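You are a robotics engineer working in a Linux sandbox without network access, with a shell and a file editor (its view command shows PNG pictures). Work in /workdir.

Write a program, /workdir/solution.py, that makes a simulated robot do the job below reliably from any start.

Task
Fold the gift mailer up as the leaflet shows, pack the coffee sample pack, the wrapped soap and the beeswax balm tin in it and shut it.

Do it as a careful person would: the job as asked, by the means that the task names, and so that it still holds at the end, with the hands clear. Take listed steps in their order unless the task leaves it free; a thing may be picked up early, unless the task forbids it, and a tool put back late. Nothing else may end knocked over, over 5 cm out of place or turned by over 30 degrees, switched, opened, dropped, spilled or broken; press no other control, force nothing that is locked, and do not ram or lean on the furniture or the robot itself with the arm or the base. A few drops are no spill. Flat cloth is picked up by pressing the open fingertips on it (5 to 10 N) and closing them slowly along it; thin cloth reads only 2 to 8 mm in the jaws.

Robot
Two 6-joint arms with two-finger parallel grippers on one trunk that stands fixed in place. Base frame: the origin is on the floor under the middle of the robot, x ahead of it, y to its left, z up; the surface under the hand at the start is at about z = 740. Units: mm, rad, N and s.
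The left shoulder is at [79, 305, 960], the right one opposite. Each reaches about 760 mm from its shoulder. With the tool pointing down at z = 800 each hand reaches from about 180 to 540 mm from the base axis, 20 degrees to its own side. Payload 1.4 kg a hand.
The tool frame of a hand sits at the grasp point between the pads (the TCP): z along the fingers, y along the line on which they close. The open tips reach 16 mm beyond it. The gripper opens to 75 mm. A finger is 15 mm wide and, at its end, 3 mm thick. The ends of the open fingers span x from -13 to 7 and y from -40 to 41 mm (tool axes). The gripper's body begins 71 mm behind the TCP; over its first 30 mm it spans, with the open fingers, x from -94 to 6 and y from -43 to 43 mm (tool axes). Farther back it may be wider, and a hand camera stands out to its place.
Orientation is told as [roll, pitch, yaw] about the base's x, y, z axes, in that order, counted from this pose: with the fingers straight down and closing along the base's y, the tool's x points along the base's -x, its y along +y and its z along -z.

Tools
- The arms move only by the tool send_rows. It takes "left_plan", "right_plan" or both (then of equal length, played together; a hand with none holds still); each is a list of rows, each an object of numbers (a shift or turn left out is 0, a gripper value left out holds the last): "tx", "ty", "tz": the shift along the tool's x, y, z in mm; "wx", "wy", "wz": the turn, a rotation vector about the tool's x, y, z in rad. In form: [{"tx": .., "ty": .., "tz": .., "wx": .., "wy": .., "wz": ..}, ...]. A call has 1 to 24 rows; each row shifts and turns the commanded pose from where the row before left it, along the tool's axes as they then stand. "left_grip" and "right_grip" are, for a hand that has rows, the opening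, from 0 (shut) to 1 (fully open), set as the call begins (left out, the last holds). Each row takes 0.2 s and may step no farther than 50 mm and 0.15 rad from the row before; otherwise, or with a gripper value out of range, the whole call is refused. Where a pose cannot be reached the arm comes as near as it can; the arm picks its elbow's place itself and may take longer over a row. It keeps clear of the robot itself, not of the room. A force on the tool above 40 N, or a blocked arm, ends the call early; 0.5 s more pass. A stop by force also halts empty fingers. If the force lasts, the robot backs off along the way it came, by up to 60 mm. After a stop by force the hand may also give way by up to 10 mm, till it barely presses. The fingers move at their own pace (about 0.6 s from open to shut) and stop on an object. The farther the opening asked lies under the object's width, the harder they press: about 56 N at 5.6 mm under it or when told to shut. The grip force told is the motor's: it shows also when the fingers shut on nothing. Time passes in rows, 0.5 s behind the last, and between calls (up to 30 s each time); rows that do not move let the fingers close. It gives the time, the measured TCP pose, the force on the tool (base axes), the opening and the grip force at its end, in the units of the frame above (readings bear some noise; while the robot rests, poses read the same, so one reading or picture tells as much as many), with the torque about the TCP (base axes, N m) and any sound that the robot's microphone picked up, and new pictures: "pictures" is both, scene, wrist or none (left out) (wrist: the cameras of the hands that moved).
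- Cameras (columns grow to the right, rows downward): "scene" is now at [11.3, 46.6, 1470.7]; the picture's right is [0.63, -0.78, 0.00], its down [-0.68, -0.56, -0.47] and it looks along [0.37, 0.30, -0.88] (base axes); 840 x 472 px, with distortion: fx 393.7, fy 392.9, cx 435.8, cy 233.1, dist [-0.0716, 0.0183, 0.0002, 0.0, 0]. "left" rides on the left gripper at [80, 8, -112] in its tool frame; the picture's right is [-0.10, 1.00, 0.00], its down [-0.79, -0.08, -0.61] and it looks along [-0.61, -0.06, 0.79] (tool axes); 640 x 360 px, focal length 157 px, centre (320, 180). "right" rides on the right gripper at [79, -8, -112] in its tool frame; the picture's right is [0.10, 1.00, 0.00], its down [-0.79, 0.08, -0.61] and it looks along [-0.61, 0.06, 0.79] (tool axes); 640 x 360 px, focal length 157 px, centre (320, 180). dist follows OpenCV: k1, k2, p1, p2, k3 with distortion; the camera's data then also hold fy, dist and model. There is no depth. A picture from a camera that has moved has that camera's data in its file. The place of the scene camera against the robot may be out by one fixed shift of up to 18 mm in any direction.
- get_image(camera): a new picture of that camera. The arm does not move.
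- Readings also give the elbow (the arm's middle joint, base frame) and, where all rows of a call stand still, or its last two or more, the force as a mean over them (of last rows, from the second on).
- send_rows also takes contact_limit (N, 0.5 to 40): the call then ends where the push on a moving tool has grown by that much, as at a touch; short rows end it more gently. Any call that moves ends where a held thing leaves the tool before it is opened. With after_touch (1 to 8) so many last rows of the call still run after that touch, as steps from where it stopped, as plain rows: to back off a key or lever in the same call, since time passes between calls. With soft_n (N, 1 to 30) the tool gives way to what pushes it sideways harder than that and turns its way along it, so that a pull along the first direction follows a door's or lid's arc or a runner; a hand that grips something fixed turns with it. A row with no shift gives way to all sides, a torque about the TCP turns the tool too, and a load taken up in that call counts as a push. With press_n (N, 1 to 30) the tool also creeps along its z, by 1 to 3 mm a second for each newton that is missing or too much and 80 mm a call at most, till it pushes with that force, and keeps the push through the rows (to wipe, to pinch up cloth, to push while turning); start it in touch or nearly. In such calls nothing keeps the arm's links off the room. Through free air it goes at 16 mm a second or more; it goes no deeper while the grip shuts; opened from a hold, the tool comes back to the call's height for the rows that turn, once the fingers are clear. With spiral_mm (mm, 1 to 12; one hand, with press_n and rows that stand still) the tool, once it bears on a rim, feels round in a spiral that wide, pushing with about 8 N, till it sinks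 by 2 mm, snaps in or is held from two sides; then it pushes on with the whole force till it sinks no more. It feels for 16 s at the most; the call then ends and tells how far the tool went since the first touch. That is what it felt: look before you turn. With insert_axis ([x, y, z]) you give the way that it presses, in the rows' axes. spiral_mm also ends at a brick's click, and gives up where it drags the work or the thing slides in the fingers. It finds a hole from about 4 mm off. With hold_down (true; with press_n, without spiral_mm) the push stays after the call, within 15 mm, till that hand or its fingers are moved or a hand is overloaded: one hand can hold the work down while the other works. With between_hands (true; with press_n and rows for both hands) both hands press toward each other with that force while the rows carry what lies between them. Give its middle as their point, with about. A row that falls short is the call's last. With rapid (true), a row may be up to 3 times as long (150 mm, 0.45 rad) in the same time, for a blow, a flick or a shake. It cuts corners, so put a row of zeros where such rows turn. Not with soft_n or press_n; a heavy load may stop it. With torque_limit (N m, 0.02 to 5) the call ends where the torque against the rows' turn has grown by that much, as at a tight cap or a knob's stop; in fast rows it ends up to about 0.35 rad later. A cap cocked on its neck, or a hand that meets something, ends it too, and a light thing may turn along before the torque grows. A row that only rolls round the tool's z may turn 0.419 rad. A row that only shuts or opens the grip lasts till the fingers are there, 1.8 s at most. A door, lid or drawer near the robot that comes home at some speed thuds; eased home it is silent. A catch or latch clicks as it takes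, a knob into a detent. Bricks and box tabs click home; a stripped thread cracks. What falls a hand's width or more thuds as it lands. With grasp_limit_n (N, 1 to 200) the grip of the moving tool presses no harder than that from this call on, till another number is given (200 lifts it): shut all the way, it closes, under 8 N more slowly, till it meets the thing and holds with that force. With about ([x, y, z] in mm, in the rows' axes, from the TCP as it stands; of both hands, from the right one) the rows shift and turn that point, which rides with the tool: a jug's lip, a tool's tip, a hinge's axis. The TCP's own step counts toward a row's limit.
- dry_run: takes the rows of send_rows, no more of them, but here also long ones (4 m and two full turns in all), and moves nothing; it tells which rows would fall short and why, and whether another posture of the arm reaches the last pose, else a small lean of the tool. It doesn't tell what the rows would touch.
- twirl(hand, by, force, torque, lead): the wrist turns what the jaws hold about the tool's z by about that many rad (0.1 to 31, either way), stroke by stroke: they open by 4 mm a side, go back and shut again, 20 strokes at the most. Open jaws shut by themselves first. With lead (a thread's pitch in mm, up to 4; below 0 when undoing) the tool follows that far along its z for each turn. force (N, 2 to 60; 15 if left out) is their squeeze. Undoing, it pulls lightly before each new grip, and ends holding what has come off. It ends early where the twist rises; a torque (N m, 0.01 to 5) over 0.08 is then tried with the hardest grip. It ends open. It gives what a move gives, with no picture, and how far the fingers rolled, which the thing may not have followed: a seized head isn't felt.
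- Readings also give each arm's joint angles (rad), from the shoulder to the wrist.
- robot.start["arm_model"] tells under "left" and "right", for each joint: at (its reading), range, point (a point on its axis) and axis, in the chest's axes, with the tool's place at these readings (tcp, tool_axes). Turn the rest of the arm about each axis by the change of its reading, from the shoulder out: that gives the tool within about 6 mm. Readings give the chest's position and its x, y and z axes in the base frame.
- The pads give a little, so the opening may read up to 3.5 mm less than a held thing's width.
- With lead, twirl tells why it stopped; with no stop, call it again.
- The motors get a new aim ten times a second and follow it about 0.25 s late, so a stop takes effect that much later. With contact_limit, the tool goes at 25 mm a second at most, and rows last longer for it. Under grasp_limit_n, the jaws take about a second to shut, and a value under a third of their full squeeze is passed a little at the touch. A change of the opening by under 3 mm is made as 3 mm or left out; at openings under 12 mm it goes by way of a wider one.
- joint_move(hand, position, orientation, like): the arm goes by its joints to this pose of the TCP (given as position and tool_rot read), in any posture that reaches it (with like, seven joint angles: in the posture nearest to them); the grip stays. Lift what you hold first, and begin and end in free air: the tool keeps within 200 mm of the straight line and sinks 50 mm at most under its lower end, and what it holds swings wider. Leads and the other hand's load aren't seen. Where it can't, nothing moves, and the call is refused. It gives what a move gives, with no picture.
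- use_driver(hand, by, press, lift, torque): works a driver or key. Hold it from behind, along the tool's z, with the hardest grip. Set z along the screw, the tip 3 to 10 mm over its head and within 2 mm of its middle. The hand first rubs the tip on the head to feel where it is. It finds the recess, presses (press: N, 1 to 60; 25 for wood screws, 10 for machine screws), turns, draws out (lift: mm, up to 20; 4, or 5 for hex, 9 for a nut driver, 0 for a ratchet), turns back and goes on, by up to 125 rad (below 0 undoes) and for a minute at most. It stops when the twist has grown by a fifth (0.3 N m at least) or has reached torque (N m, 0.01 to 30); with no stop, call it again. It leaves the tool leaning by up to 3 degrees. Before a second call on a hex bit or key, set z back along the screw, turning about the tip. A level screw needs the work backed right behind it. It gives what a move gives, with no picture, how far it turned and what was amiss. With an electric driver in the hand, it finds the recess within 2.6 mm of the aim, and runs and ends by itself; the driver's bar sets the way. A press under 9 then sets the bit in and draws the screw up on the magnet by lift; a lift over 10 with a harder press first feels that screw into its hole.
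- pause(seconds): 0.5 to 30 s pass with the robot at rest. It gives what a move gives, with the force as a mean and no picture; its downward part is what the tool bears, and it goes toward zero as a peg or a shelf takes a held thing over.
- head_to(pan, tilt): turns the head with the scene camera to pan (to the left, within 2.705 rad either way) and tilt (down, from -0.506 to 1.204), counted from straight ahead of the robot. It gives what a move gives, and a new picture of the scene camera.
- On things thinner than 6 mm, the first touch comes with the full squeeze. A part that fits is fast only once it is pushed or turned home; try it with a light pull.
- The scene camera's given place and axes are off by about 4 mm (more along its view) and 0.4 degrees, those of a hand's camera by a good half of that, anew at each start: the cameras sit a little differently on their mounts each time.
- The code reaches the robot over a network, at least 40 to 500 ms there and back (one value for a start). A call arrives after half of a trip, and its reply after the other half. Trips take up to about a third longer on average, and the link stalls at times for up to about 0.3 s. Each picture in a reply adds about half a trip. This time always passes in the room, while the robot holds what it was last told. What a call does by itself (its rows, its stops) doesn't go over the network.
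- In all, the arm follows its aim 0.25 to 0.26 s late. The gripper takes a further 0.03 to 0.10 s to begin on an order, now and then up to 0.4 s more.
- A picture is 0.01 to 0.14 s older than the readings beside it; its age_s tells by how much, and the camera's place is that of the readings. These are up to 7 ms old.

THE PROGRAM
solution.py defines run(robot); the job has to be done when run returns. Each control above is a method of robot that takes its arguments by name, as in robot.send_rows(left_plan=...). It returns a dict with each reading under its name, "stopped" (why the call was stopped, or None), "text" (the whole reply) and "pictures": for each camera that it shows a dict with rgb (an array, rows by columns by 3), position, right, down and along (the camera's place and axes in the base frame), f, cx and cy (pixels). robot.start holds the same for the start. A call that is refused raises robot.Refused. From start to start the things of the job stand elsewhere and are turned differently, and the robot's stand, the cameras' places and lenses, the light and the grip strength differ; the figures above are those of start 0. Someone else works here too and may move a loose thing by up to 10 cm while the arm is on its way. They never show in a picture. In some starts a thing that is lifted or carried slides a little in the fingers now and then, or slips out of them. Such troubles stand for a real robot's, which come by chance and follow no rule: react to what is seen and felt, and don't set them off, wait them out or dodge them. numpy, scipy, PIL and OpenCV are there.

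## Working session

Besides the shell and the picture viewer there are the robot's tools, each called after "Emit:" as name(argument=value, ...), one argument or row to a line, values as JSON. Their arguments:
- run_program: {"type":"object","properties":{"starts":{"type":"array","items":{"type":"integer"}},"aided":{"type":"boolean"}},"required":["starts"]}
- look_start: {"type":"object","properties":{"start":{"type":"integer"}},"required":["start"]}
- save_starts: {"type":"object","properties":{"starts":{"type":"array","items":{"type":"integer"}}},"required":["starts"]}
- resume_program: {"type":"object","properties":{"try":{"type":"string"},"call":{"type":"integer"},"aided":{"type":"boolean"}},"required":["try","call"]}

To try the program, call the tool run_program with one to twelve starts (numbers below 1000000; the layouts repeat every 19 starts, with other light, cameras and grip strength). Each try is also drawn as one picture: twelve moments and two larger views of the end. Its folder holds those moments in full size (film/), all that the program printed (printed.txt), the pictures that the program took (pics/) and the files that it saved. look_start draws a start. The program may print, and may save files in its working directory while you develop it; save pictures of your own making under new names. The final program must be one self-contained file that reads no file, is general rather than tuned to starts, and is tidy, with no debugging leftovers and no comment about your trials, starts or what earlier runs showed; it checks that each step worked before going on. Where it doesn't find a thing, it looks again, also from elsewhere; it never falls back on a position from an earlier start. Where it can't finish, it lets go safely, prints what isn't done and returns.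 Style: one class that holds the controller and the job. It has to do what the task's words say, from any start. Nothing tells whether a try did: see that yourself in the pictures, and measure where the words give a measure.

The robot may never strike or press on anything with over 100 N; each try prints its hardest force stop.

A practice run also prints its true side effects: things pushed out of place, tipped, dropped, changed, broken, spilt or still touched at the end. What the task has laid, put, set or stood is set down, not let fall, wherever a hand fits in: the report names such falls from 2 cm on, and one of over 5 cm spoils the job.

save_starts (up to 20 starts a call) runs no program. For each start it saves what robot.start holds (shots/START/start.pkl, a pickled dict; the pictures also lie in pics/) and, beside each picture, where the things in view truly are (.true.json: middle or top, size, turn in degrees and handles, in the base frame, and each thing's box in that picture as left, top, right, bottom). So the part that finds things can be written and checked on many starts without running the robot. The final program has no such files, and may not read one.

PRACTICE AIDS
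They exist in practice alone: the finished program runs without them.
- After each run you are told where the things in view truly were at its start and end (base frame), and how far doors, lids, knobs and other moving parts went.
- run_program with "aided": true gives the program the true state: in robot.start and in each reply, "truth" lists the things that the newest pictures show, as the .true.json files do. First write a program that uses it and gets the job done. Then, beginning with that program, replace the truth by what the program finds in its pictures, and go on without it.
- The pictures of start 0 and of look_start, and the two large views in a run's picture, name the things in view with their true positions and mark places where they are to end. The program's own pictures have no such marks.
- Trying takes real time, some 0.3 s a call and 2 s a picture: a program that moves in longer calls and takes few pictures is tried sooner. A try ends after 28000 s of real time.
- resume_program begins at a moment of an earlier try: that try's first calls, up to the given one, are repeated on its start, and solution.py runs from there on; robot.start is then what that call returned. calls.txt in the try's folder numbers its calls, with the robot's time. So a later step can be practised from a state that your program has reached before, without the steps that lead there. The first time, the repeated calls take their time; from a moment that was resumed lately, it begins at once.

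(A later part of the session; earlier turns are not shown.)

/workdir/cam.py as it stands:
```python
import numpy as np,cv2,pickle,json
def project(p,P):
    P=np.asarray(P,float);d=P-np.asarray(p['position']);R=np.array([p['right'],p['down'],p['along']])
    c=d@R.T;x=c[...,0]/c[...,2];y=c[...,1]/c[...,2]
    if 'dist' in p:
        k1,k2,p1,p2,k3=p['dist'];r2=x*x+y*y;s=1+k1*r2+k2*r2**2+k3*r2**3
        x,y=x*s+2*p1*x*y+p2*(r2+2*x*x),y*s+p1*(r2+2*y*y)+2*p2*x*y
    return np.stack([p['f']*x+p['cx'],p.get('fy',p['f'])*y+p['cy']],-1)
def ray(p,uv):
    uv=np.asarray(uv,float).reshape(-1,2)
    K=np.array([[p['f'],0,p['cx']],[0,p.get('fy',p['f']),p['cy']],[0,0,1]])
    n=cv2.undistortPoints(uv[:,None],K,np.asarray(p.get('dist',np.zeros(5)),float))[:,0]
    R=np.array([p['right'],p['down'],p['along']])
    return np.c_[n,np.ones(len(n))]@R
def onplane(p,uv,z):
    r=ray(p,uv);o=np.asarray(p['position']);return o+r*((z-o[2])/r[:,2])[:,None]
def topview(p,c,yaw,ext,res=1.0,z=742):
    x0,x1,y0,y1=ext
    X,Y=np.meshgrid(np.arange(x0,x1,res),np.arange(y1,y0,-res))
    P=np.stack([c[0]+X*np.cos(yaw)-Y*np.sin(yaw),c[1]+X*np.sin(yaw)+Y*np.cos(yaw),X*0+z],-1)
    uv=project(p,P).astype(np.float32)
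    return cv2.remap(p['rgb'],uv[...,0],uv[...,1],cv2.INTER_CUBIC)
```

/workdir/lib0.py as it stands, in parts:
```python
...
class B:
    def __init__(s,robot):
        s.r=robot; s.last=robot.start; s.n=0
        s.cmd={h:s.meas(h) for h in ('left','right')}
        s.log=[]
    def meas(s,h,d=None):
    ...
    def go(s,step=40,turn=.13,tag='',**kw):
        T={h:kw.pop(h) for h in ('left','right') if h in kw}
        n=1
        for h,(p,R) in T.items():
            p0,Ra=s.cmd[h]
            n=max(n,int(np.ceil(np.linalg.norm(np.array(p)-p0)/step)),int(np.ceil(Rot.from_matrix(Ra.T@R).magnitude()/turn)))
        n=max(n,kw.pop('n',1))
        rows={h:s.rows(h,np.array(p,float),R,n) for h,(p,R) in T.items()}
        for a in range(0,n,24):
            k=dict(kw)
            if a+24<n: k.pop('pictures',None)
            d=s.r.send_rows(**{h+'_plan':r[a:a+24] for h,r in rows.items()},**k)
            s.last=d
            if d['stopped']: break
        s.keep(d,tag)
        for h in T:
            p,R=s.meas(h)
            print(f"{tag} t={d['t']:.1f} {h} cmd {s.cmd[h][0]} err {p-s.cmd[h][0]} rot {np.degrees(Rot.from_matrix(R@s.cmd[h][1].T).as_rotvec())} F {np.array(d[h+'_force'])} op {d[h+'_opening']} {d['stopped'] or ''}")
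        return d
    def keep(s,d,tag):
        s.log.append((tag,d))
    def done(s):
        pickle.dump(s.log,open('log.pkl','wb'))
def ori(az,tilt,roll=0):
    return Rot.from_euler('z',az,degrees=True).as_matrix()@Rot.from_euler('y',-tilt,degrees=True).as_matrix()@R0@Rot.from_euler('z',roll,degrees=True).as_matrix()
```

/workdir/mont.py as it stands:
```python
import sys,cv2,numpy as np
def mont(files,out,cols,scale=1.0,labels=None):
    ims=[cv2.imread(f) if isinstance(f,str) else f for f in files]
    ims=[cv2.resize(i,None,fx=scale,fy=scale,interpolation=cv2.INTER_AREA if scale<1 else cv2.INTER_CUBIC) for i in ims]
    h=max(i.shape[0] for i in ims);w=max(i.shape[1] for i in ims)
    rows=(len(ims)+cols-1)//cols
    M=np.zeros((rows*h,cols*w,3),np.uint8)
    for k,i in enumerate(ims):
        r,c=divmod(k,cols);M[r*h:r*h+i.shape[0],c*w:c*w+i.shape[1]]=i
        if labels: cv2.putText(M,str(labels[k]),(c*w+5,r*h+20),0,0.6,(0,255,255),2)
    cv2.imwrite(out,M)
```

Emit:
run_program(
  starts=[17],
)

```text
start 17: the program ran to its end; ended at 90 s after 36 calls; force stops 0; side effects: none; picture: runs/004_start17/film.png
truly, at the start (base frame, mm): gift mailer middle [367.0, 133.0, 741.0], turned -81.0 degrees; coffee sample pack middle [437.0, -128.0, 756.0], turned -81.0 degrees; gift mailer inside top [371.0, 134.0, 743.0], turned -81.0 degrees; wrapped soap middle [351.0, -141.0, 756.0], turned -81.0 degrees; beeswax balm tin middle [279.0, -152.0, 756.0], turned -81.0 degrees; goods board middle [363.0, -139.0, 744.0], turned -81.0 degrees; gift mailer front wall middle [293.0, 122.0, 741.0], turned to 0.0 degrees (shut 90.0, open 0.0); gift mailer right inner wall middle [393.0, -39.0, 741.0], turned to 0.0 degrees (shut 90.0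, open 0.0); gift mailer right front ear middle [310.0, 17.0, 741.0], turned to -0.0 degrees (shut 90.0, open 0.0); gift mailer right wall top middle [389.0, -10.0, 741.0], turned to -0.0 degrees (shut 90.0, open 0.0); gift mailer left front ear middle [278.0, 227.0, 741.0], turned to -0.0 degrees (shut 90.0, open 0.0); gift mailer right outer wall middle [384.0, 19.0, 741.0], turned to -0.0 degrees (shut 90.0, open 0.0); gift mailer left outer wall middle [349.0, 247.0, 741.0], turned to -0.0 degrees (shut 90.0, open 0.0); gift mailer left wall top middle [345.0, 276.0, 741.0], turned to -0.0 degrees (shut 90.0, open 0.0); gift mailer back wall middle [442.0, 144.0, 741.0], turned to -0.0 degrees (shut 90.0, open 0.0); gift mailer right back ear middle [456.0, 39.0, 741.0], turned to 0.0 degrees (shut 90.0, open 0.0)
truly, at the end (base frame, mm): gift mailer middle [367.0, 133.0, 741.0], turned -81.0 degrees; coffee sample pack middle [437.0, -128.0, 756.0], turned -81.0 degrees; gift mailer inside top [371.0, 134.0, 743.0], turned -81.0 degrees; wrapped soap middle [351.0, -141.0, 756.0], turned -81.0 degrees; beeswax balm tin middle [279.0, -152.0, 756.0], turned -81.0 degrees; gift mailer right outer wall middle [384.0, 19.0, 741.0], turned to -0.0 degrees (shut 90.0, open 0.0); gift mailer front wall middle [293.0, 122.0, 741.0], turned to 0.0 degrees (shut 90.0, open 0.0); gift mailer back wall middle [442.0, 144.0, 741.0], turned to -0.0 degrees (shut 90.0, open 0.0); gift mailer right front ear middle [310.0, 17.0, 741.0], turned to -0.0 degrees (shut 90.0, open 0.0); gift mailer right back ear middle [456.0, 39.0, 741.0], turned to 0.0 degrees (shut 90.0, open 0.0); gift mailer right wall top middle [389.0, -10.0, 741.0], turned to -0.0 degrees (shut 90.0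, open 0.0); gift mailer right inner wall middle [393.0, -39.0, 741.0], turned to 0.0 degrees (shut 90.0, open 0.0); gift mailer lid middle [515.0, 156.0, 741.0], turned to -0.0 degrees (shut 90.0, open 0.0); gift mailer left outer wall middle [349.0, 247.0, 741.0], turned to -0.0 degrees (shut 90.0, open 0.0); gift mailer right lid wing middle [530.0, 61.0, 741.0], turned to 0.0 degrees (shut 90.0, open 0.0); gift mailer left front ear middle [278.0, 227.0, 741.0], turned to -0.0 degrees (shut 90.0, open 0.0)
truly, parts that move: gift mailer front wall turns from 90 (shut) to 0 (open) degrees: 0 at the start, 0 to 0 on the way, 0 at the end; gift mailer right inner wall turns from 90 (shut) to 0 (open) degrees: 0 at the start, 0 to 0 on the way, 0 at the end; gift mailer right front ear turns from 90 (shut) to 0 (open) degrees: -0 at the start, -0 to -0 on the way, -0 at the end; gift mailer right wall top turns from 90 (shut) to 0 (open) degrees: -0 at the start, -0 to -0 on the way, -0 at the end; gift mailer left front ear turns from 90 (shut) to 0 (open) degrees: -0 at the start, -0 to -0 on the way, -0 at the end; gift mailer right outer wall turns from 90 (shut) to 0 (open) degrees: -0 at the start, -0 to -0 on the way, -0 at the end; gift mailer left outer wall turns from 90 (shut) to 0 (open) degrees: -0 at the start, -0 to -0 on the way, -0 at the end; gift mailer left wall top turns from 90 (shut) to 0 (open) degrees: -0 at the start, -0 to -0 on the way, -0 at the end
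30. 200. 820.] err [ 1.1  0.4 -0.1] rot [-0.2 -0.2 -0.1] F [-2.7  0.5  0.6] op 74.9 
calL t=35.4 left cmd [450. 200. 820.] err [-1.6  0.3 -4.8] rot [0.4 0.6 0.2] F [ 1.5 -0.8 -0.5] op 74.9 
calL t=38.8 left cmd [450. 200. 820.] err [-0.3  0.2  1.6] rot [-0.  -0.1 -0.4] F [ 1.5  0.4 -0.2] op 74.9 
calL t=42.3 left cmd [400. 200. 820.] err [-1.9 -0.8 -2.1] rot [ 0.2  0.7 -0.3] F [-1.5  0.1  0.5] op 74.9 
calL t=46.2 left cmd [400.  50. 820.] err [-0.2  0.3  1.7] rot [-0.6 -0.1  0.2] F [-0.1  0.2  0. ] op 74.9 
calL t=47.7 left cmd [480.  50. 800.] err [-3.2 -0.4 -0.6] rot [ 0.2  0.4 -0. ] F [-3.1  1.1  0.2] op 74.9 
calL t=49.4 left cmd [380. 130. 780.] err [-0.9  0.3 -3.2] rot [-0.2  0.1 -0.4] F [ 0.5 -0.9 -0.4] op 74.9 
away t=52.3 left cmd [300. 450. 950.] err [-1.1  0.  -0.5] rot [ 0.2 -0.  -0.2] F [-2.3 -1.7 -1.9] op 74.9 
m t=55.3 right cmd [350.   0. 950.] err [ 0.1 -0.   1.9] rot [ 0.3 -0.3  0.1] F [-5.5 -6.  -1.7] op 74.9 
calR t=56.9 right cmd [380.  50. 880.] err [ -8.8 -13.3  15.4] rot [ 0.4 -0.3  0.1] F [5.7 4.6 1.2] op 74.9 
calR t=58.5 right cmd [400. 100. 850.] err [ -6.3 -14.   11.1] rot [-0.2  0.  -0.4] F [2.4 2.6 1.2] op 74.9 
calR t=59.8 right cmd [380. 130. 800.] err [ -5.9 -11.2  18.6] rot [ 0.8 -0.7 -0.3] F [-0.4  0.4  1.6] op 74.9 
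calR t=61.2 right cmd [350.  50. 800.] err [-12.3 -12.9  10.1] rot [0.  0.3 0.5] F [-1.9 -3.2 -0.2] op 74.9 
calR t=64.1 right cmd [350.  50. 800.] err [-11.5 -10.3  13. ] rot [0.  0.  0.4] F [ 3.9  3.4 -1.9] op 74.9 
calR t=68.3 right cmd [350.  50. 800.] err [ -9.3 -12.6  12.6] rot [-0.1  0.1  0.1] F [ 1.2  0.9 -0.8] op 74.9 
calR t=71.0 right cmd [330.   0. 800.] err [ -8.5 -10.7  15.7] rot [ 0.3 -0.7  0.4] F [ 2.7  3.4 -1. ] op 74.9 
calR t=72.5 right cmd [330.   0. 820.] err [-10.2 -11.8  14.6] rot [ 1.2 -0.9  0.3] F [-3.5 -3.9 -1.4] op 74.9 
calR t=76.2 right cmd [420.  50. 820.] err [ -8.8 -11.8  13.1] rot [ 0.8 -0.4  0.2] F [ 1.6 -0.7 -1.4] op 74.9 
calR t=79.7 right cmd [420.  50. 820.] err [ -9.1 -11.9  17.4] rot [ 1.5 -1.  -0.2] F [ 0.3 -0.2 -0.6] op 74.9 
calR t=83.3 right cmd [400.  50. 820.] err [ -8.2 -14.3  12.3] rot [ 0.7 -0.4 -0.4] F [ 2.9  5.1 -0.7] op 74.9 
calR t=86.4 right cmd [300. 100. 820.] err [ -5.9 -13.   17.2] rot [ 1.3 -1.3 -0.2] F [ 0.6 -0.2 -0.8] op 74.9 
calR t=88.2 right cmd [480.  50. 800.] err [ -9.  -14.4  17.4] rot [ 0.6 -1.1 -0. ] F [-5.9 -4.2  0.8] op 74.9 
calR t=89.7 right cmd [380. 100. 780.] err [ -8.2 -11.5  20.8] rot [ 1.6 -1.2  0.2] F [ 0.5 -0.4  0.6] op 74.9
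```

```bash
cd /workdir; python3 -c "
from mont import *
from cam import *
L=pickle.load(open('runs/004_start17/log.pkl','rb'))
ims=[]
for t,d in L:
    if t in('side','front') and 'right' in d['pictures']:
        p=d['pictures']['right']
        X,Z=np.meshgrid(np.arange(-150,150,.5),np.arange(200,-40,-.5))
        P=np.stack([400+X,60+0*X,850+Z],-1)
        uv=project(p,P).astype(np.float32);im=cv2.remap(p['rgb'],uv[...,0],uv[...,1],cv2.INTER_CUBIC)[...,::-1]
        im=(255*(im/255.)**.6).astype(np.uint8)
        ims.append(im)
mont(ims,'v/a.png',3)
"
```

```text
(no output)
```

View /workdir/v/a.png

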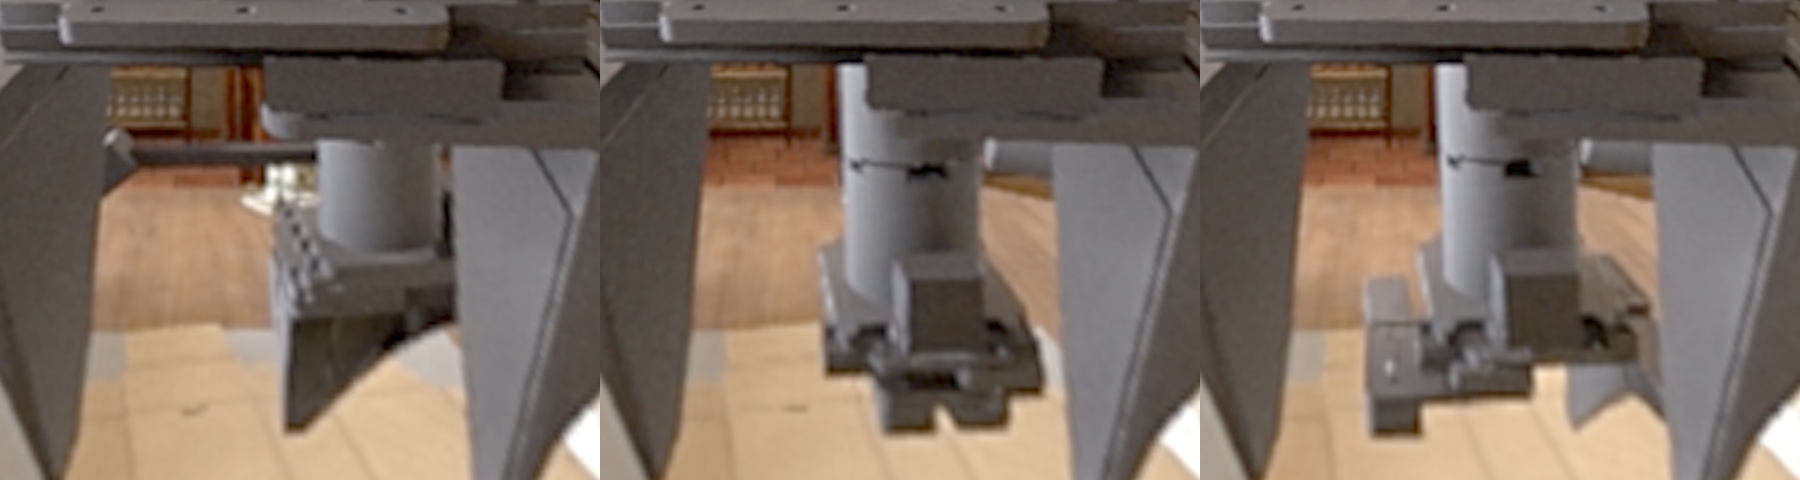

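```bash
cd /workdir; cat >> lib0.py <<'E'
def truth(d):
    T={t['name'].replace('gift mailer ',''):t for t in d.get('truth',[])}
    m=T.get('gift mailer')
    s=f"box {m['centre']} {m['yaw']} tilt {m['tilt']} " if m else ''
    return s+' '.join(''.join(w[0] for w in n.split())+f"={t['now']:.0f}" for n,t in T.items() if 'now' in t and abs(t['now'])>=1)
def Rz(a): return Rot.from_euler('z',a,degrees=True).as_matrix()
def Rv(ax,a): return Rot.from_rotvec(np.radians(a)*np.array(ax,float)).as_matrix()
E
cat > e3.py <<'E'
def run(robot):
    b=B(robot)
    c=np.array([367,133,740.]);Rb=Rz(-81)
    W=lambda x,y,z:c+Rb@np.array([x,y,z])
    def tip(p,R,y=0): return (p-R@np.array([0,y,16]),R)
    RL=ori(-45,20)
    RR=Rv(Rb[:,0],12)@ori(99,0)
    b.go(left=tip(W(-65,0,40),RL),right=tip(W(65,-120,120),RR),left_grip=0,right_grip=1,pictures='both',tag='pre')
    for z in (20,15,10,6,3,0,-3,-6,-9):
        d=b.go(left=tip(W(-65,0,z),RL),tag=f'L{z}')
    y=37.5*np.sign(RR[:,1]@-Rb[:,1])
    for z in (30,10,6,3,0,-3,-6):
        d=b.go(right=tip(W(65,-115,z),RR,y),tag=f'R{z}')
    b.keep(robot.get_image(camera='right'),'x')
    for yy in (-110,-105,-102,-99,-96,-93):
        d=b.go(right=tip(W(65,yy,-3),RR,y),tag=f'y{yy}');print(truth(d))
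    b.keep(robot.get_image(camera='right'),'x')
    for z in (0,3,6,10,15,20):
        d=b.go(right=tip(W(65,-93+max(0,z-6)*.3,z),RR,y),tag=f'z{z}');print(truth(d))
    b.keep(robot.get_image(camera='right'),'x')
    b.done()
E
cat lib0.py e3.py > solution.py
```

```text
(no output)
```

Emit:
run_program(
  starts=[17],
  aided=true,
)

```text
start 17: the program ran to its end; ended at 32 s after 32 calls; force stops 0; side effects: parcel box is still touched; picture: runs/005_start17/film.png
truly, at the start (base frame, mm): gift mailer middle [367.0, 133.0, 741.0], turned -81.0 degrees; coffee sample pack middle [437.0, -128.0, 756.0], turned -81.0 degrees; gift mailer inside top [371.0, 134.0, 743.0], turned -81.0 degrees; wrapped soap middle [351.0, -141.0, 756.0], turned -81.0 degrees; beeswax balm tin middle [279.0, -152.0, 756.0], turned -81.0 degrees; goods board middle [363.0, -139.0, 744.0], turned -81.0 degrees; gift mailer front wall middle [293.0, 122.0, 741.0], turned to 0.0 degrees (shut 90.0, open 0.0); gift mailer right inner wall middle [393.0, -39.0, 741.0], turned to 0.0 degrees (shut 90.0, open 0.0); gift mailer right front ear middle [310.0, 17.0, 741.0], turned to -0.0 degrees (shut 90.0, open 0.0); gift mailer right wall top middle [389.0, -10.0, 741.0], turned to -0.0 degrees (shut 90.0, open 0.0); gift mailer left front ear middle [278.0, 227.0, 741.0], turned to -0.0 degrees (shut 90.0, open 0.0); gift mailer right outer wall middle [384.0, 19.0, 741.0], turned to -0.0 degrees (shut 90.0, open 0.0); gift mailer left outer wall middle [349.0, 247.0, 741.0], turned to -0.0 degrees (shut 90.0, open 0.0); gift mailer left wall top middle [345.0, 276.0, 741.0], turned to -0.0 degrees (shut 90.0, open 0.0); gift mailer back wall middle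 [442.0, 144.0, 741.0], turned to -0.0 degrees (shut 90.0, open 0.0); gift mailer right back ear middle [456.0, 39.0, 741.0], turned to 0.0 degrees (shut 90.0, open 0.0)
truly, at the end (base frame, mm): gift mailer middle [367.0, 133.0, 741.0], turned -81.0 degrees; coffee sample pack middle [437.0, -128.0, 756.0], turned -81.0 degrees; gift mailer inside top [371.0, 134.0, 743.0], turned -81.0 degrees; wrapped soap middle [351.0, -141.0, 756.0], turned -81.0 degrees; beeswax balm tin middle [279.0, -152.0, 756.0], turned -81.0 degrees; gift mailer right front ear middle [310.0, 17.0, 742.0], turned to -0.0 degrees (shut 90.0, open 0.0); gift mailer left outer wall middle [350.0, 247.0, 741.0], turned to 0.0 degrees (shut 90.0, open 0.0); gift mailer front wall middle [293.0, 122.0, 741.0], turned to 0.0 degrees (shut 90.0, open 0.0); gift mailer left wall top middle [345.0, 276.0, 741.0], turned to -0.0 degrees (shut 90.0, open 0.0); gift mailer left front ear middle [278.0, 227.0, 741.0], turned to 0.0 degrees (shut 90.0, open 0.0); gift mailer left back ear middle [424.0, 249.0, 741.0], turned to 0.0 degrees (shut 90.0, open 0.0); gift mailer right outer wall middle [384.0, 19.0, 741.0], turned to -0.0 degrees (shut 90.0, open 0.0); gift mailer left inner wall middle [341.0, 305.0, 742.0], turned to -0.0 degrees (shut 90.0, open 0.0); gift mailer back wall middle [442.0, 144.0, 741.0], turned to 0.0 degrees (shut 90.0, open 0.0); gift mailer right wall top middle [389.0, -10.0, 741.0], turned to 0.0 degrees (shut 90.0, open 0.0); gift mailer right inner wall middle [393.0, -39.0, 741.0], turned to 0.0 degrees (shut 90.0, open 0.0)
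truly, parts that move: gift mailer front wall turns from 90 (shut) to 0 (open) degrees: 0 at the start, 0 to 0 on the way, 0 at the end; gift mailer right inner wall turns from 90 (shut) to 0 (open) degrees: 0 at the start, 0 to 0 on the way, 0 at the end; gift mailer right front ear turns from 90 (shut) to 0 (open) degrees: -0 at the start, -0 to -0 on the way, -0 at the end; gift mailer right wall top turns from 90 (shut) to 0 (open) degrees: -0 at the start, -0 to -0 on the way, 0 at the end; gift mailer left front ear turns from 90 (shut) to 0 (open) degrees: -0 at the start, -0 to -0 on the way, 0 at the end; gift mailer right outer wall turns from 90 (shut) to 0 (open) degrees: -0 at the start, -0 to -0 on the way, -0 at the end; gift mailer left outer wall turns from 90 (shut) to 0 (open) degrees: -0 at the start, -0 to -0 on the way, 0 at the end; gift mailer left wall top turns from 90 (shut) to 0 (open) degrees: -0 at the start, -0 to -0 on the way, -0 at the end
0 t=14.8 right cmd [296.5  56.  773.4] err [-4.6  3.3  8.3] rot [ 0.1 -0.3  0.1] F [-0.6 -0.3 -0.1] op 74.9 
R6 t=15.8 right cmd [296.5  56.  769.4] err [-3.1  2.   9.2] rot [ 0.1 -0.4  0. ] F [-0.7 -0.4 -0.3] op 74.9 
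R3 t=16.7 right cmd [296.5  56.  766.4] err [-3.2  2.3 10.6] rot [ 0.2 -0.4  0. ] F [0.9 0.7 0.2] op 74.9 
R0 t=17.7 right cmd [296.5  56.  763.4] err [-2.7  1.4  9.7] rot [ 0.1 -0.4  0. ] F [-0.4  0.7  0.2] op 74.9 
R-3 t=18.6 right cmd [296.5  56.  760.4] err [-3.5  0.2  9.3] rot [ 0.1 -0.4  0. ] F [0.4 0.  0.8] op 74.9 
R-6 t=19.6 right cmd [296.5  56.  757.4] err [-3.4 -0.2  9.5] rot [-0.1 -0.3  0. ] F [-2.6 -4.4  4.1] op 74.9 
y-110 t=20.9 right cmd [301.5  56.8 760.4] err [-3.2  1.1  8.9] rot [ 0.2 -0.5 -0.1] F [-0.6 -0.9  0. ] op 74.9 
box [367.0, 133.0, 741.0] -81.0 tilt 0 
y-105 t=21.8 right cmd [306.4  57.6 760.4] err [-6.3  0.5  8.5] rot [ 0.2 -0.5 -0.1] F [-2.4 -5.   1.1] op 74.9 
box [367.0, 133.0, 741.0] -81.0 tilt 0 
y-102 t=22.8 right cmd [309.4  58.1 760.4] err [-9.2  0.4  8.3] rot [ 0.2 -0.5 -0.1] F [-0.6 -0.8  1.3] op 74.9 
box [367.0, 133.0, 741.0] -81.0 tilt 0 
y-99 t=23.7 right cmd [312.3  58.5 760.4] err [-12.1  -0.    8.3] rot [ 0.2 -0.5 -0.1] F [-2.  -0.6 -0.1] op 74.9 
box [367.0, 133.0, 741.0] -81.0 tilt 0 
y-96 t=24.7 right cmd [315.3  59.  760.4] err [-15.1  -0.5   8.2] rot [ 0.2 -0.5 -0.1] F [-0.9 -1.   1.1] op 74.9 
box [367.0, 133.0, 741.0] -81.0 tilt 0 
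y-93 t=25.7 right cmd [318.3  59.5 760.4] err [-18.1  -1.    8.2] rot [ 0.2 -0.5 -0.1] F [ 1.1 -1.9  1.2] op 74.9 
box [367.0, 133.0, 741.0] -81.0 tilt 0 
z0 t=26.9 right cmd [318.3  59.5 763.4] err [-18.4  -2.3   5.8] rot [-0.1 -0.3 -0.1] F [-0.9  1.7 -0.2] op 74.9 
box [367.0, 133.0, 741.0] -81.0 tilt 0 
z3 t=27.9 right cmd [318.3  59.5 766.4] err [-18.8  -2.7   2.5] rot [-0.1 -0.3 -0.1] F [ 0.4 -1.   0.1] op 74.9 
box [367.0, 133.0, 741.0] -81.0 tilt 0 
z6 t=28.8 right cmd [318.3  59.5 769.4] err [-18.9  -2.8  -0.3] rot [-0.1 -0.2 -0.1] F [ 0.9  1.1 -0.4] op 74.9 
box [367.0, 133.0, 741.0] -81.0 tilt 0 
z10 t=29.8 right cmd [319.4  59.7 773.4] err [-19.9  -3.   -4.4] rot [-0.1 -0.2 -0.1] F [-1.   0.7  0.3] op 74.9 
box [367.0, 133.0, 741.0] -81.0 tilt 0 
z15 t=30.8 right cmd [320.9  59.9 778.4] err [-21.4  -3.2  -9.3] rot [-0.1 -0.2 -0.1] F [-0.6  0.  -0.1] op 74.9 
box [367.0, 133.0, 741.0] -81.0 tilt 0 
z20 t=31.8 right cmd [322.4  60.1 783.4] err [-22.9  -3.4 -14.3] rot [-0.1 -0.2 -0.1] F [ 0.   0.4 -0.9] op 74.9 
box [367.0, 133.0, 741.0] -81.0 tilt 0
```

```bash
cd /workdir; head -14 runs/005_start17/printed.txt | cut -c1-200; python3 -c "
import pickle
L=pickle.load(open('runs/005_start17/log.pkl','rb'))
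for t,d in L:
    x=[l for l in d['text'].split('\n') if not l.startswith(('t:','left_','right_','chest','head')) and 'joints allow' not in l]
    if x: print(t,x)
" | cut -c1-400 | head -12
```

```text
pre t=3.5 left cmd [353.  201.1 795. ] err [ 0.  -1.7  1.9] rot [ 0.1 -0.4 -0.1] F [1.6 0.1 0.2] op 0.0 
pre t=3.5 right cmd [255.4  49.5 875.7] err [ 0.  -0.5 -0.5] rot [ 0.1  0.2 -0.2] F [-2.4 -5.5 -1.4] op 74.9 
L20 t=4.8 left cmd [353.  201.1 775. ] err [-0.2 -1.4  1.2] rot [ 0.2 -0.1 -0. ] F [-0.8 -0.2  2. ] op 0.0 
L15 t=5.7 left cmd [353.  201.1 770. ] err [ 0.7 -0.9  1.5] rot [ 0.3 -0.   0.1] F [-0.1  0.8  2.6] op 0.0 
L10 t=6.7 left cmd [353.  201.1 765. ] err [ 0.7 -0.3  1.6] rot [ 0.3 -0.  -0. ] F [-0.4  0.8  1.7] op 0.0 
L6 t=7.6 left cmd [353.  201.1 761. ] err [1.  0.1 1.9] rot [ 0.3 -0.1  0.1] F [0.  0.2 1. ] op 0.0 
L3 t=8.6 left cmd [353.  201.1 758. ] err [-0.7  0.2  1.8] rot [ 0.3  0.  -0. ] F [-0.9 -1.1  0.4] op 0.0 
L0 t=9.6 left cmd [353.  201.1 755. ] err [-0.4  0.2  3.4] rot [ 0.3 -0.1  0. ] F [-0.1 -0.1  2. ] op 0.0 
L-3 t=10.5 left cmd [353.  201.1 752. ] err [-0.4 -0.4  5.9] rot [ 0.3 -0.1  0. ] F [-1.2  1.3  4.4] op 0.0 
L-6 t=11.5 left cmd [353.  201.1 749. ] err [-0.1  0.3  8.6] rot [ 0.3 -0.1  0.1] F [-3.6  0.8  8.6] op 0.0 
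L-9 t=12.4 left cmd [353.  201.1 746. ] err [ 0.   0.6 11.4] rot [ 0.3 -0.1  0.1] F [-2.2  0.8 11.7] op 0.0 
R30 t=13.8 right cmd [296.5  56.  793.4] err [-5.4 -0.4  6.2] rot [-0.3 -0.1  0. ] F [-2.2 -3.4  0.8] op 74.9 
R10 t=14.8 right cmd [296.5  56.  773.4] err [-4.6  3.3  8.3] rot [ 0.1 -0.3  0.1] F [-0.6 -0.3 -0.1] op 74.9 
R6 t=15.8 right cmd [296.5  56.  769.4] err [-3.1  2.   9.2] rot [ 0.1 -0.4  0. ] F [-0.7 -0.4 -0.3] op 74.9 
R30 ['right hand out of reach, approached as far as the arm can: row 3 (row 3: the arm would meet the other arm; short by 8.0 mm and 0.0 rad)']
x ['taken']
y-105 ['right hand out of reach, approached as far as the arm can: row 1 (row 1: the arm would meet the other arm; short by 3.0 mm and 0.0 rad)']
y-96 ['right hand out of reach, approached as far as the arm can: row 1 (row 1: the arm would meet the other arm; short by 3.0 mm and 0.0 rad)']
y-93 ['right hand out of reach, approached as far as the arm can: row 1 (row 1: the arm would meet the other arm; short by 3.0 mm and 0.0 rad)']
x ['taken']
z10 ['right hand out of reach, approached as far as the arm can: row 1 (row 1: the arm would meet the other arm; short by 4.0 mm and 0.0 rad)']
z15 ['right hand out of reach, approached as far as the arm can: row 1 (row 1: the arm would meet the other arm; short by 5.0 mm and 0.0 rad)']
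z20 ['right hand out of reach, approached as far as the arm can: row 1 (row 1: the arm would meet the other arm; short by 5.0 mm and 0.0 rad)']
x ['taken']
```

View /workdir/runs/005_start17/film/11_32s.png

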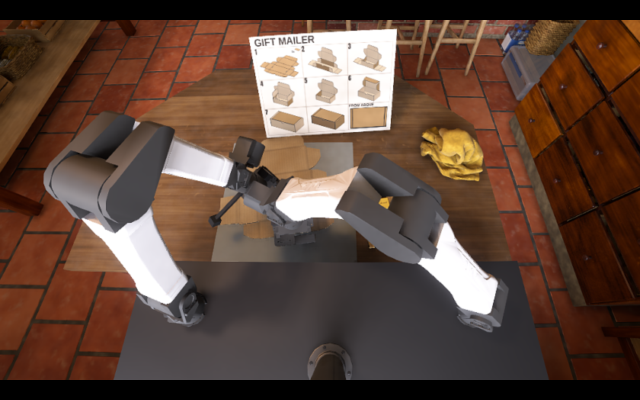

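```bash
cd /workdir; python3 - <<'E'
s=open('lib0.py').read()
s=s.replace("""        s.keep(d,tag)
        for h in T:""","""        s.keep(d,tag)
        x=[l for l in d['text'].split('\\n') if not l.startswith(('t:','left_','right_','chest','head')) and 'joints allow' not in l]
        if x: print('!!',x)
        for h in ([] if s.quiet else T):""").replace("s.log=[]","s.log=[];s.quiet=False")
open('lib0.py','w').write(s)
E
cat > e3.py <<'E'
def run(robot):
    b=B(robot)
    c=np.array([367,133,740.]);Rb=Rz(-81)
    W=lambda x,y,z:c+Rb@np.array([x,y,z])
    def tip(p,R,y=0): return (p-R@np.array([0,y,16]),R)
    RL=Rv([1,0,0],-25)@ori(0,0)
    RR=Rv(Rb[:,0],12)@ori(99,10)
    b.go(left=tip(W(-80,20,40),RL),right=tip(W(75,-120,120),RR),left_grip=0,right_grip=1,pictures='both',tag='pre')
    d=b.go(left=tip(W(-80,20,-8),RL),step=10,tag=f'L')
    y=37.5*np.sign(RR[:,1]@-Rb[:,1])
    for z in (10,3,0,-3):
        d=b.go(right=tip(W(75,-115,z),RR,y),tag=f'R{z}')
    b.keep(robot.get_image(camera='right'),'x')
    for yy in (-105,-99,-96,-93):
        d=b.go(right=tip(W(75,yy,-3),RR,y),tag=f'y{yy}');print(truth(d))
    b.keep(robot.get_image(camera='right'),'x')
    for z in (0,3,6,10,15,20):
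        d=b.go(right=tip(W(75,-93+max(0,z-6)*.3,z),RR,y),tag=f'z{z}');print(truth(d))
    b.keep(robot.get_image(camera='right'),'x')
    b.done()
E
cat lib0.py e3.py > solution.py
```

```text
(no output)
```

Emit:
run_program(
  starts=[17],
  aided=true,
)

```text
start 17: the program ran to its end; ended at 21 s after 19 calls; force stops 0; side effects: parcel box is still touched; picture: runs/006_start17/film.png
truly, at the start (base frame, mm): gift mailer middle [367.0, 133.0, 741.0], turned -81.0 degrees; coffee sample pack middle [437.0, -128.0, 756.0], turned -81.0 degrees; gift mailer inside top [371.0, 134.0, 743.0], turned -81.0 degrees; wrapped soap middle [351.0, -141.0, 756.0], turned -81.0 degrees; beeswax balm tin middle [279.0, -152.0, 756.0], turned -81.0 degrees; goods board middle [363.0, -139.0, 744.0], turned -81.0 degrees; gift mailer front wall middle [293.0, 122.0, 741.0], turned to 0.0 degrees (shut 90.0, open 0.0); gift mailer right inner wall middle [393.0, -39.0, 741.0], turned to 0.0 degrees (shut 90.0, open 0.0); gift mailer right front ear middle [310.0, 17.0, 741.0], turned to -0.0 degrees (shut 90.0, open 0.0); gift mailer right wall top middle [389.0, -10.0, 741.0], turned to -0.0 degrees (shut 90.0, open 0.0); gift mailer left front ear middle [278.0, 227.0, 741.0], turned to -0.0 degrees (shut 90.0, open 0.0); gift mailer right outer wall middle [384.0, 19.0, 741.0], turned to -0.0 degrees (shut 90.0, open 0.0); gift mailer left outer wall middle [349.0, 247.0, 741.0], turned to -0.0 degrees (shut 90.0, open 0.0); gift mailer left wall top middle [345.0, 276.0, 741.0], turned to -0.0 degrees (shut 90.0, open 0.0); gift mailer back wall middle [442.0, 144.0, 741.0], turned to -0.0 degrees (shut 90.0, open 0.0); gift mailer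 right back ear middle [456.0, 39.0, 741.0], turned to 0.0 degrees (shut 90.0, open 0.0)
truly, at the end (base frame, mm): gift mailer middle [368.0, 133.0, 741.0], turned -81.0 degrees; coffee sample pack middle [437.0, -128.0, 756.0], turned -81.0 degrees; gift mailer inside top [372.0, 133.0, 743.0], turned -81.0 degrees; wrapped soap middle [351.0, -141.0, 756.0], turned -81.0 degrees; beeswax balm tin middle [279.0, -152.0, 756.0], turned -81.0 degrees; gift mailer left outer wall middle [349.0, 246.0, 742.0], turned to 0.0 degrees (shut 90.0, open 0.0); gift mailer right front ear middle [311.0, 16.0, 742.0], turned to 0.0 degrees (shut 90.0, open 0.0); gift mailer left back ear middle [424.0, 249.0, 742.0], turned to 0.0 degrees (shut 90.0, open 0.0); gift mailer left wall top middle [345.0, 276.0, 742.0], turned to -0.0 degrees (shut 90.0, open 0.0); gift mailer right outer wall middle [386.0, 19.0, 742.0], turned to -0.0 degrees (shut 90.0, open 0.0); gift mailer front wall middle [293.0, 121.0, 742.0], turned to 0.0 degrees (shut 90.0, open 0.0); gift mailer left inner wall middle [340.0, 304.0, 742.0], turned to -0.0 degrees (shut 90.0, open 0.0); gift mailer left front ear middle [278.0, 226.0, 742.0], turned to 0.0 degrees (shut 90.0, open 0.0); gift mailer right wall top middle [391.0, -10.0, 742.0], turned to -0.0 degrees (shut 90.0, open 0.0); gift mailer back wall middle [442.0, 145.0, 741.0], turned to 0.0 degrees (shut 90.0, open 0.0); gift mailer right inner wall middle [395.0, -39.0, 742.0], turned to -0.0 degrees (shut 90.0, open 0.0)
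truly, parts that move: gift mailer front wall turns from 90 (shut) to 0 (open) degrees: 0 at the start, 0 to 0 on the way, 0 at the end; gift mailer right inner wall turns from 90 (shut) to 0 (open) degrees: 0 at the start, 0 to 0 on the way, -0 at the end; gift mailer right front ear turns from 90 (shut) to 0 (open) degrees: -0 at the start, -0 to -0 on the way, 0 at the end; gift mailer right wall top turns from 90 (shut) to 0 (open) degrees: -0 at the start, -0 to -0 on the way, -0 at the end; gift mailer left front ear turns from 90 (shut) to 0 (open) degrees: -0 at the start, -0 to -0 on the way, 0 at the end; gift mailer right outer wall turns from 90 (shut) to 0 (open) degrees: -0 at the start, -0 to -0 on the way, -0 at the end; gift mailer left outer wall turns from 90 (shut) to 0 (open) degrees: -0 at the start, -0 to -0 on the way, 0 at the end; gift mailer left wall top turns from 90 (shut) to 0 (open) degrees: -0 at the start, -0 to -0 on the way, -0 at the end
pre t=3.8 left cmd [374.2 221.9 794.5] err [-0.5 -0.9  0.9] rot [ 0.2 -0.2  0.2] F [0.5 0.4 0. ] op 0.0 
pre t=3.8 right cmd [257.4  36.9 875.4] err [0.8 0.4 1.7] rot [ 0.2 -0.1 -0.5] F [-1.1 -3.1 -0.3] op 74.9 
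L t=5.9 left cmd [374.2 221.9 746.5] err [-0.3 -1.  11.8] rot [ 0.1 -0.2  0.1] F [-1.9  2.2  9.1] op 0.0 
R10 t=7.3 right cmd [298.6  43.4 773.2] err [2.  0.5 0.7] rot [-0.5 -0.2 -0.2] F [-2.5 -4.1  1.9] op 74.9 
R3 t=8.2 right cmd [298.6  43.4 766.2] err [2.4 2.2 1.3] rot [-0.3 -0.4 -0.1] F [-0.3  0.9  0.7] op 74.9 
R0 t=9.2 right cmd [298.6  43.4 763.2] err [2.5 2.3 4. ] rot [-0.3 -0.4 -0.1] F [-0.5 -0.5  3.5] op 74.9 
R-3 t=10.1 right cmd [298.6  43.4 760.2] err [2.1 2.7 7.1] rot [-0.3 -0.5 -0. ] F [0.  1.4 4.8] op 74.9 
y-105 t=11.4 right cmd [308.5  45.  760.2] err [-5.  -0.5  6.2] rot [-0.3  0.6  0.1] F [-3.  -2.2  2.3] op 74.9 
box [367.0, 133.0, 741.0] -81.0 tilt 0 
y-99 t=12.4 right cmd [314.4  45.9 760.2] err [-7.1 -1.6  6. ] rot [-0.3  1.2  0. ] F [-1.2 -1.8  1.2] op 74.9 
box [367.0, 133.0, 741.0] -81.0 tilt 0 
y-96 t=13.4 right cmd [317.3  46.4 760.2] err [-8.6 -0.2  5.7] rot [-0.5  1.3  0.1] F [-3.5 -2.7  3.2] op 74.9 
box [367.0, 133.0, 741.0] -81.0 tilt 0 
y-93 t=14.4 right cmd [320.3  46.9 760.2] err [-11.1  -0.7   5.4] rot [-0.6  1.9  0.1] F [-4.5 -0.7  3.9] op 74.9 
box [367.0, 133.0, 741.0] -81.0 tilt 0 
z0 t=15.7 right cmd [320.3  46.9 763.2] err [-6.9 -0.6  3.4] rot [-0.4  1.1 -0.1] F [-1.6 -1.5  1.6] op 74.9 
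box [367.0, 133.0, 741.0] -81.0 tilt 0 
z3 t=16.6 right cmd [320.3  46.9 766.2] err [-6.2  0.1  0.6] rot [-0.3  1.  -0. ] F [-2.2 -1.5  0.6] op 74.9 
box [367.0, 133.0, 741.0] -81.0 tilt 0 
z6 t=17.6 right cmd [320.3  46.9 769.2] err [-5.9  0.6 -2. ] rot [-0.3  1.  -0. ] F [-1.  -1.1  0.1] op 74.9 
box [367.0, 133.0, 741.0] -81.0 tilt 0 
z10 t=18.6 right cmd [321.5  47.  773.2] err [-5.9 -0.9 -4.7] rot [-0.5  1.1  0.1] F [-0.3  2.3 -2.3] op 74.9 
box [368.0, 133.0, 741.0] -81.0 tilt 0 
z15 t=19.5 right cmd [323.   47.3 778.2] err [-4.7 -1.2 -6. ] rot [-0.6  1.   0.1] F [-0.1  0.3 -0.4] op 74.9 
box [368.0, 133.0, 741.0] -81.0 tilt 0 
z20 t=20.5 right cmd [324.5  47.5 783.2] err [-4.9  0.4 -4.8] rot [-0.1  0.8  0. ] F [ 1.8  3.6 -2.7] op 74.9 
box [368.0, 133.0, 741.0] -81.0 tilt 0
```

```bash
cd /workdir; cat > show.py <<'E'
import sys,pickle,cv2,numpy as np,glob
from mont import mont
def last(): return sorted(glob.glob('runs/*'))[-1]
def pics(run,cam=None,tags=None,crop=None,scale=1,cols=2,sel=None,out='v/a.png'):
    L=pickle.load(open(run+'/log.pkl','rb'));ims=[];lab=[]
    for t,d in L:
        for c,p in d['pictures'].items():
            if cam and c not in cam: continue
            if tags and not t.startswith(tuple(tags)): continue
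            im=p['rgb'][...,::-1]
            if c!='scene': im=im[::-1,::-1]
            if crop: im=im[crop[1]:crop[3],crop[0]:crop[2]]
            ims.append(np.ascontiguousarray(im));lab.append(t+' '+c[0])
    if sel: ims=[ims[i] for i in sel];lab=[lab[i] for i in sel]
    mont(ims,out,cols,scale,lab)
E
python3 -c "
from show import *
pics(last(),['right'],['x'],(200,100,440,300),2.5,3)"
```

```text
(no output)
```

View /workdir/v/a.png

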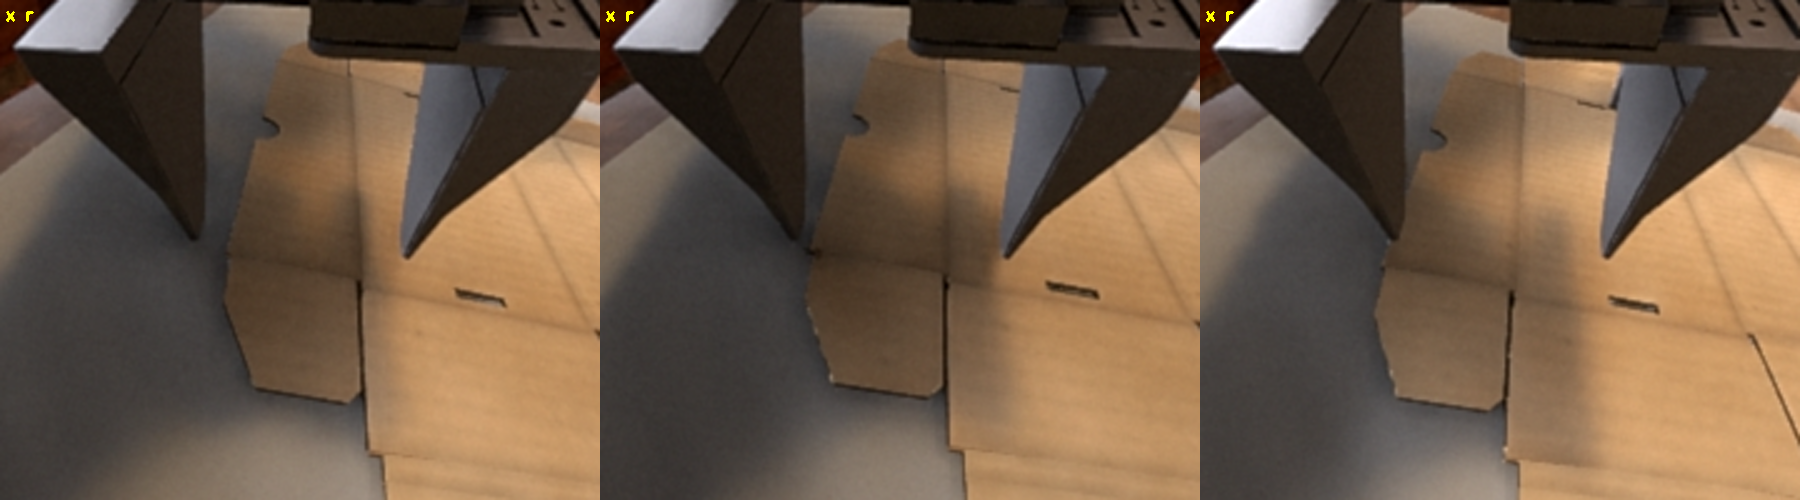

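```bash
cd /workdir; cat > fit0.py <<'E'
import numpy as np,cv2,pickle
from scipy.spatial.transform import Rotation as Rot
from scipy.ndimage import map_coordinates,gaussian_filter
from cam import *
from mont import mont
HALF=[(0,-92),(7,-95),(10,-102),(85,-102),(85,-100),(103,-100),(130,-84),(130,-52),(85,-52),None,(88,-49.5),(141.4,-49.5),(141.4,-45.5),(201,-45.5),(201,45.5),(141.4,45.5),(141.4,49.5),(88,49.5),None,(85,52),(130,52),(130,84),(103,100),(85,100),None,(78,104),(100,115),(115,138),(122,160),(122,180),(84,190),None,(73,198),(73,232),(62,244),(0,244)]
def samples(half=HALF,step=3):
    P=[];N=[]
    for a,b in zip(half[:-1],half[1:]):
        if a is None or b is None: continue
        a=np.array(a,float);b=np.array(b,float);L=np.linalg.norm(b-a);t=(b-a)/L;n=max(1,int(L/step))
        if L<6: continue
        for k in range(n):
            p=a+(b-a)*(k+.5)/n
            for s in (1,-1): P.append([s*p[0],p[1],0]);N.append([s*t[1],-t[0],0])
    return np.array(P),np.array(N)
def moved(p,x):
    q=dict(p);D=Rot.from_rotvec(x[3:6]).as_matrix()
    q['position']=p['position']+x[:3]
    for k in('right','down','along'): q[k]=D@p[k]
    return q
def fit(p,P,N,reach=(18,12,8,5,3,3)):
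    img=np.log(p['rgb'].astype(np.float32)+8);img=cv2.GaussianBlur(img,(0,0),.7)
    x=np.zeros(6)
    for Rr in reach:
        q=moved(p,x);uv=project(q,P);t=np.cross([0,0,1],N);tu=project(q,P+t)-uv;tu/=np.linalg.norm(tu,axis=1)[:,None]
        n=np.c_[tu[:,1],-tu[:,0]];n*=np.sign(((project(q,P+N)-uv)*n).sum(1))[:,None]
        s=np.arange(-Rr-3,Rr+3.1,.5);g=(uv[:,None]+s[None,:,None]*n[:,None]).astype(np.float32)
        prof=cv2.remap(img,g[...,0],g[...,1],cv2.INTER_LINEAR)
        ins=prof[:,:-12];out=prof[:,12:];d=prof[:,4:-8]-prof[:,8:-4]
        ch=ins[...,0]-ins[...,2]
        e=np.linalg.norm(d,axis=2)*((ch>.3)&(ch<.85)&(ins[...,0]>out[...,0]-.05)&(out[...,0]>ins[...,0]-.9))
        e=np.minimum(e,.25+.1*e)
        k=e.argmax(1);i=np.arange(len(k));kk=np.clip(k,1,e.shape[1]-2)
        a,b,c=e[i,kk-1],e[i,kk],e[i,kk+1];off=s[6:-6][kk]+.25*np.clip((c-a)/np.maximum(2*b-a-c,1e-6),-1,1)
        H,W=img.shape[:2]
        ok=(e.max(1)>.12)&(uv[:,0]>4)&(uv[:,0]<W-4)&(uv[:,1]>4)&(uv[:,1]<H-4)&((P-q['position'])@q['along']>20)
        tgt=((uv+off[:,None]*n)*n).sum(1)
        for it in range(6):
            f=lambda x:(project(moved(p,x),P[ok])*n[ok]).sum(1)-tgt[ok]
            r=f(x);sc=np.array([1,1,1,.01,.01,.01]);J=np.stack([(f(x+1e-2*sc*np.eye(6)[j])-r)/1e-2 for j in range(6)],1)
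            w=1/(1+(r/max(.5,Rr/6))**2);pr=np.array([1/15]*3+[1/6]*3)**2
            x=x-sc*np.linalg.solve(J.T@(J*w[:,None])+np.diag(pr),J.T@(w*r)+pr*x/sc)
    r=f(x)
    return moved(p,x),x,(np.abs(r)<1).sum(),ok.sum()
if __name__=='__main__':
    np.set_printoptions(precision=1,suppress=True,linewidth=200)
    L=pickle.load(open('runs/004_start17/log.pkl','rb'));P,N=samples();yaw=np.radians(-81);Rb=Rot.from_euler('z',yaw).as_matrix()
    Pw=P@Rb.T+[367,133,742.5];Nw=N@Rb.T;ims=[];st=[]
    for t,d in L:
        if t.startswith('cal'):
            p=d['pictures']['left' if t=='calL' else 'right'];q,x,a,b=fit(p,Pw,Nw);print(t,x[:3],np.degrees(x[3:]),a,b)
            im=topview(q,(367,133),yaw,(-210,210,-110,250),.25,742.5).astype(np.float32)
            m=dict(q);m['rgb']=np.ones((360,640),np.float32);m['rgb'][165:,235:430]=0;m['rgb'][95:,265:305]=0;m['rgb'][95:,345:380]=0
            w=topview(m,(367,133),yaw,(-210,210,-110,250),.25,742.5)
            X,Y=np.meshgrid(np.arange(-210,210,.25),np.arange(250,-110,-.25));D=np.stack([X,Y,0*X],-1)@Rb.T+[367,133,742.5]-q['position']
            z=D@q['along'];w=np.where(z>10,(w>.99)*(np.abs(D[...,2])/np.maximum(z,1)**3*1e4)**2,0)
            if a>100: st.append((im*w[...,None],w))
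    A=sum(s[0] for s in st);Wt=sum(s[1] for s in st)
    A=A+A[:,::-1];Wt=Wt+Wt[:,::-1]
    A=(A/np.maximum(Wt,1e-9)[...,None])[:,800:,::-1].astype(np.uint8).copy()
    cv2.imwrite('v/avg0.png',A)
    for x in range(0,210,10):
        for y in range(-110,250,10): cv2.circle(A,(int(40+x*4),int((250-y)*4)),1 if (x%50 or y%50) else 2,(255,0,0),-1)
    cv2.imwrite('v/a.png',A)
E
python3 fit0.py
```

```text
calL [-1.9 -3.9 -1.9] [ 1.6 -1.7  0.5] 310 427
calL [-5.3 -6.6  0.1] [ 2.  -2.3  1.3] 287 364
calL [-5.5 -5.   0.5] [ 1.4 -1.7  1.5] 283 356
calL [-5.1 -2.   3.8] [ 1.7 -1.4  1.7] 230 270
calL [-7.   2.3  5.5] [ 1.1 -1.1  1.4] 217 267
calL [-4.9 -6.5 -1.3] [ 1.8 -1.5  1.7] 226 309
calL [-1.8 -4.4  1.4] [ 1.6 -1.3  1. ] 253 320
calL [ 0.4 -4.  -0.5] [ 1.8 -1.4  0.2] 257 301
calL [-7.2 -1.8  6.6] [ 1.3 -1.5  1.1] 267 442
calL [-5.4 -9.2  4.2] [ 2.5 -1.4  1.4] 242 315
calL [-3.2 -1.  -2. ] [ 1.3 -1.3  0.9] 212 280
calL [-3.7 -3.6  0.4] [ 1.4 -1.8  1.2] 220 270
calL [-5.8 -3.9  1.1] [ 1.2 -1.6  1.5] 181 245
calL [-4.9 -6.4 -0.6] [ 1.7 -2.2  0.9] 252 314
calR [-1.9  1.9 -4.1] [ 0.  -0.6 -1.9] 345 433
calR [-3.2  0.9 -4.4] [ 0.3 -0.1 -1.7] 322 400
calR [-3.6  1.1 -3.6] [ 0.2 -0.1 -1.8] 288 378
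calR [-2.5 -0.1 -4.2] [ 0.2 -0.3 -1.2] 253 384
calR [ 1.2  0.4 -2.2] [ 0.5  0.2 -1.3] 327 452
calR [-2.1 -3.2 -4.6] [ 0.2  0.4 -1.4] 336 438
calR [-1.8  0.9 -1.8] [-0.4 -0.3 -1.3] 184 256
calR [-4.3  2.  -4.6] [-0.3 -1.6 -1.8] 161 210
calR [ 3.8 -1.3 -2.6] [ 0.6 -0.1 -1.7] 202 283
calR [-1.  -0.8 -3.5] [ 0.4 -0.  -1.7] 307 428
calR [-4.3 -4.5 -2.9] [-0.1 -0.  -1.8] 354 449
calR [-1.2  0.5 -1.8] [-0.3  0.3 -1.6] 289 446
calR [-3.8  2.5 -1.7] [ 0.3 -0.1 -1.6] 255 353
calR [-1.9  0.9 -3.9] [ 0.2  0.2 -1.4] 310 407
```

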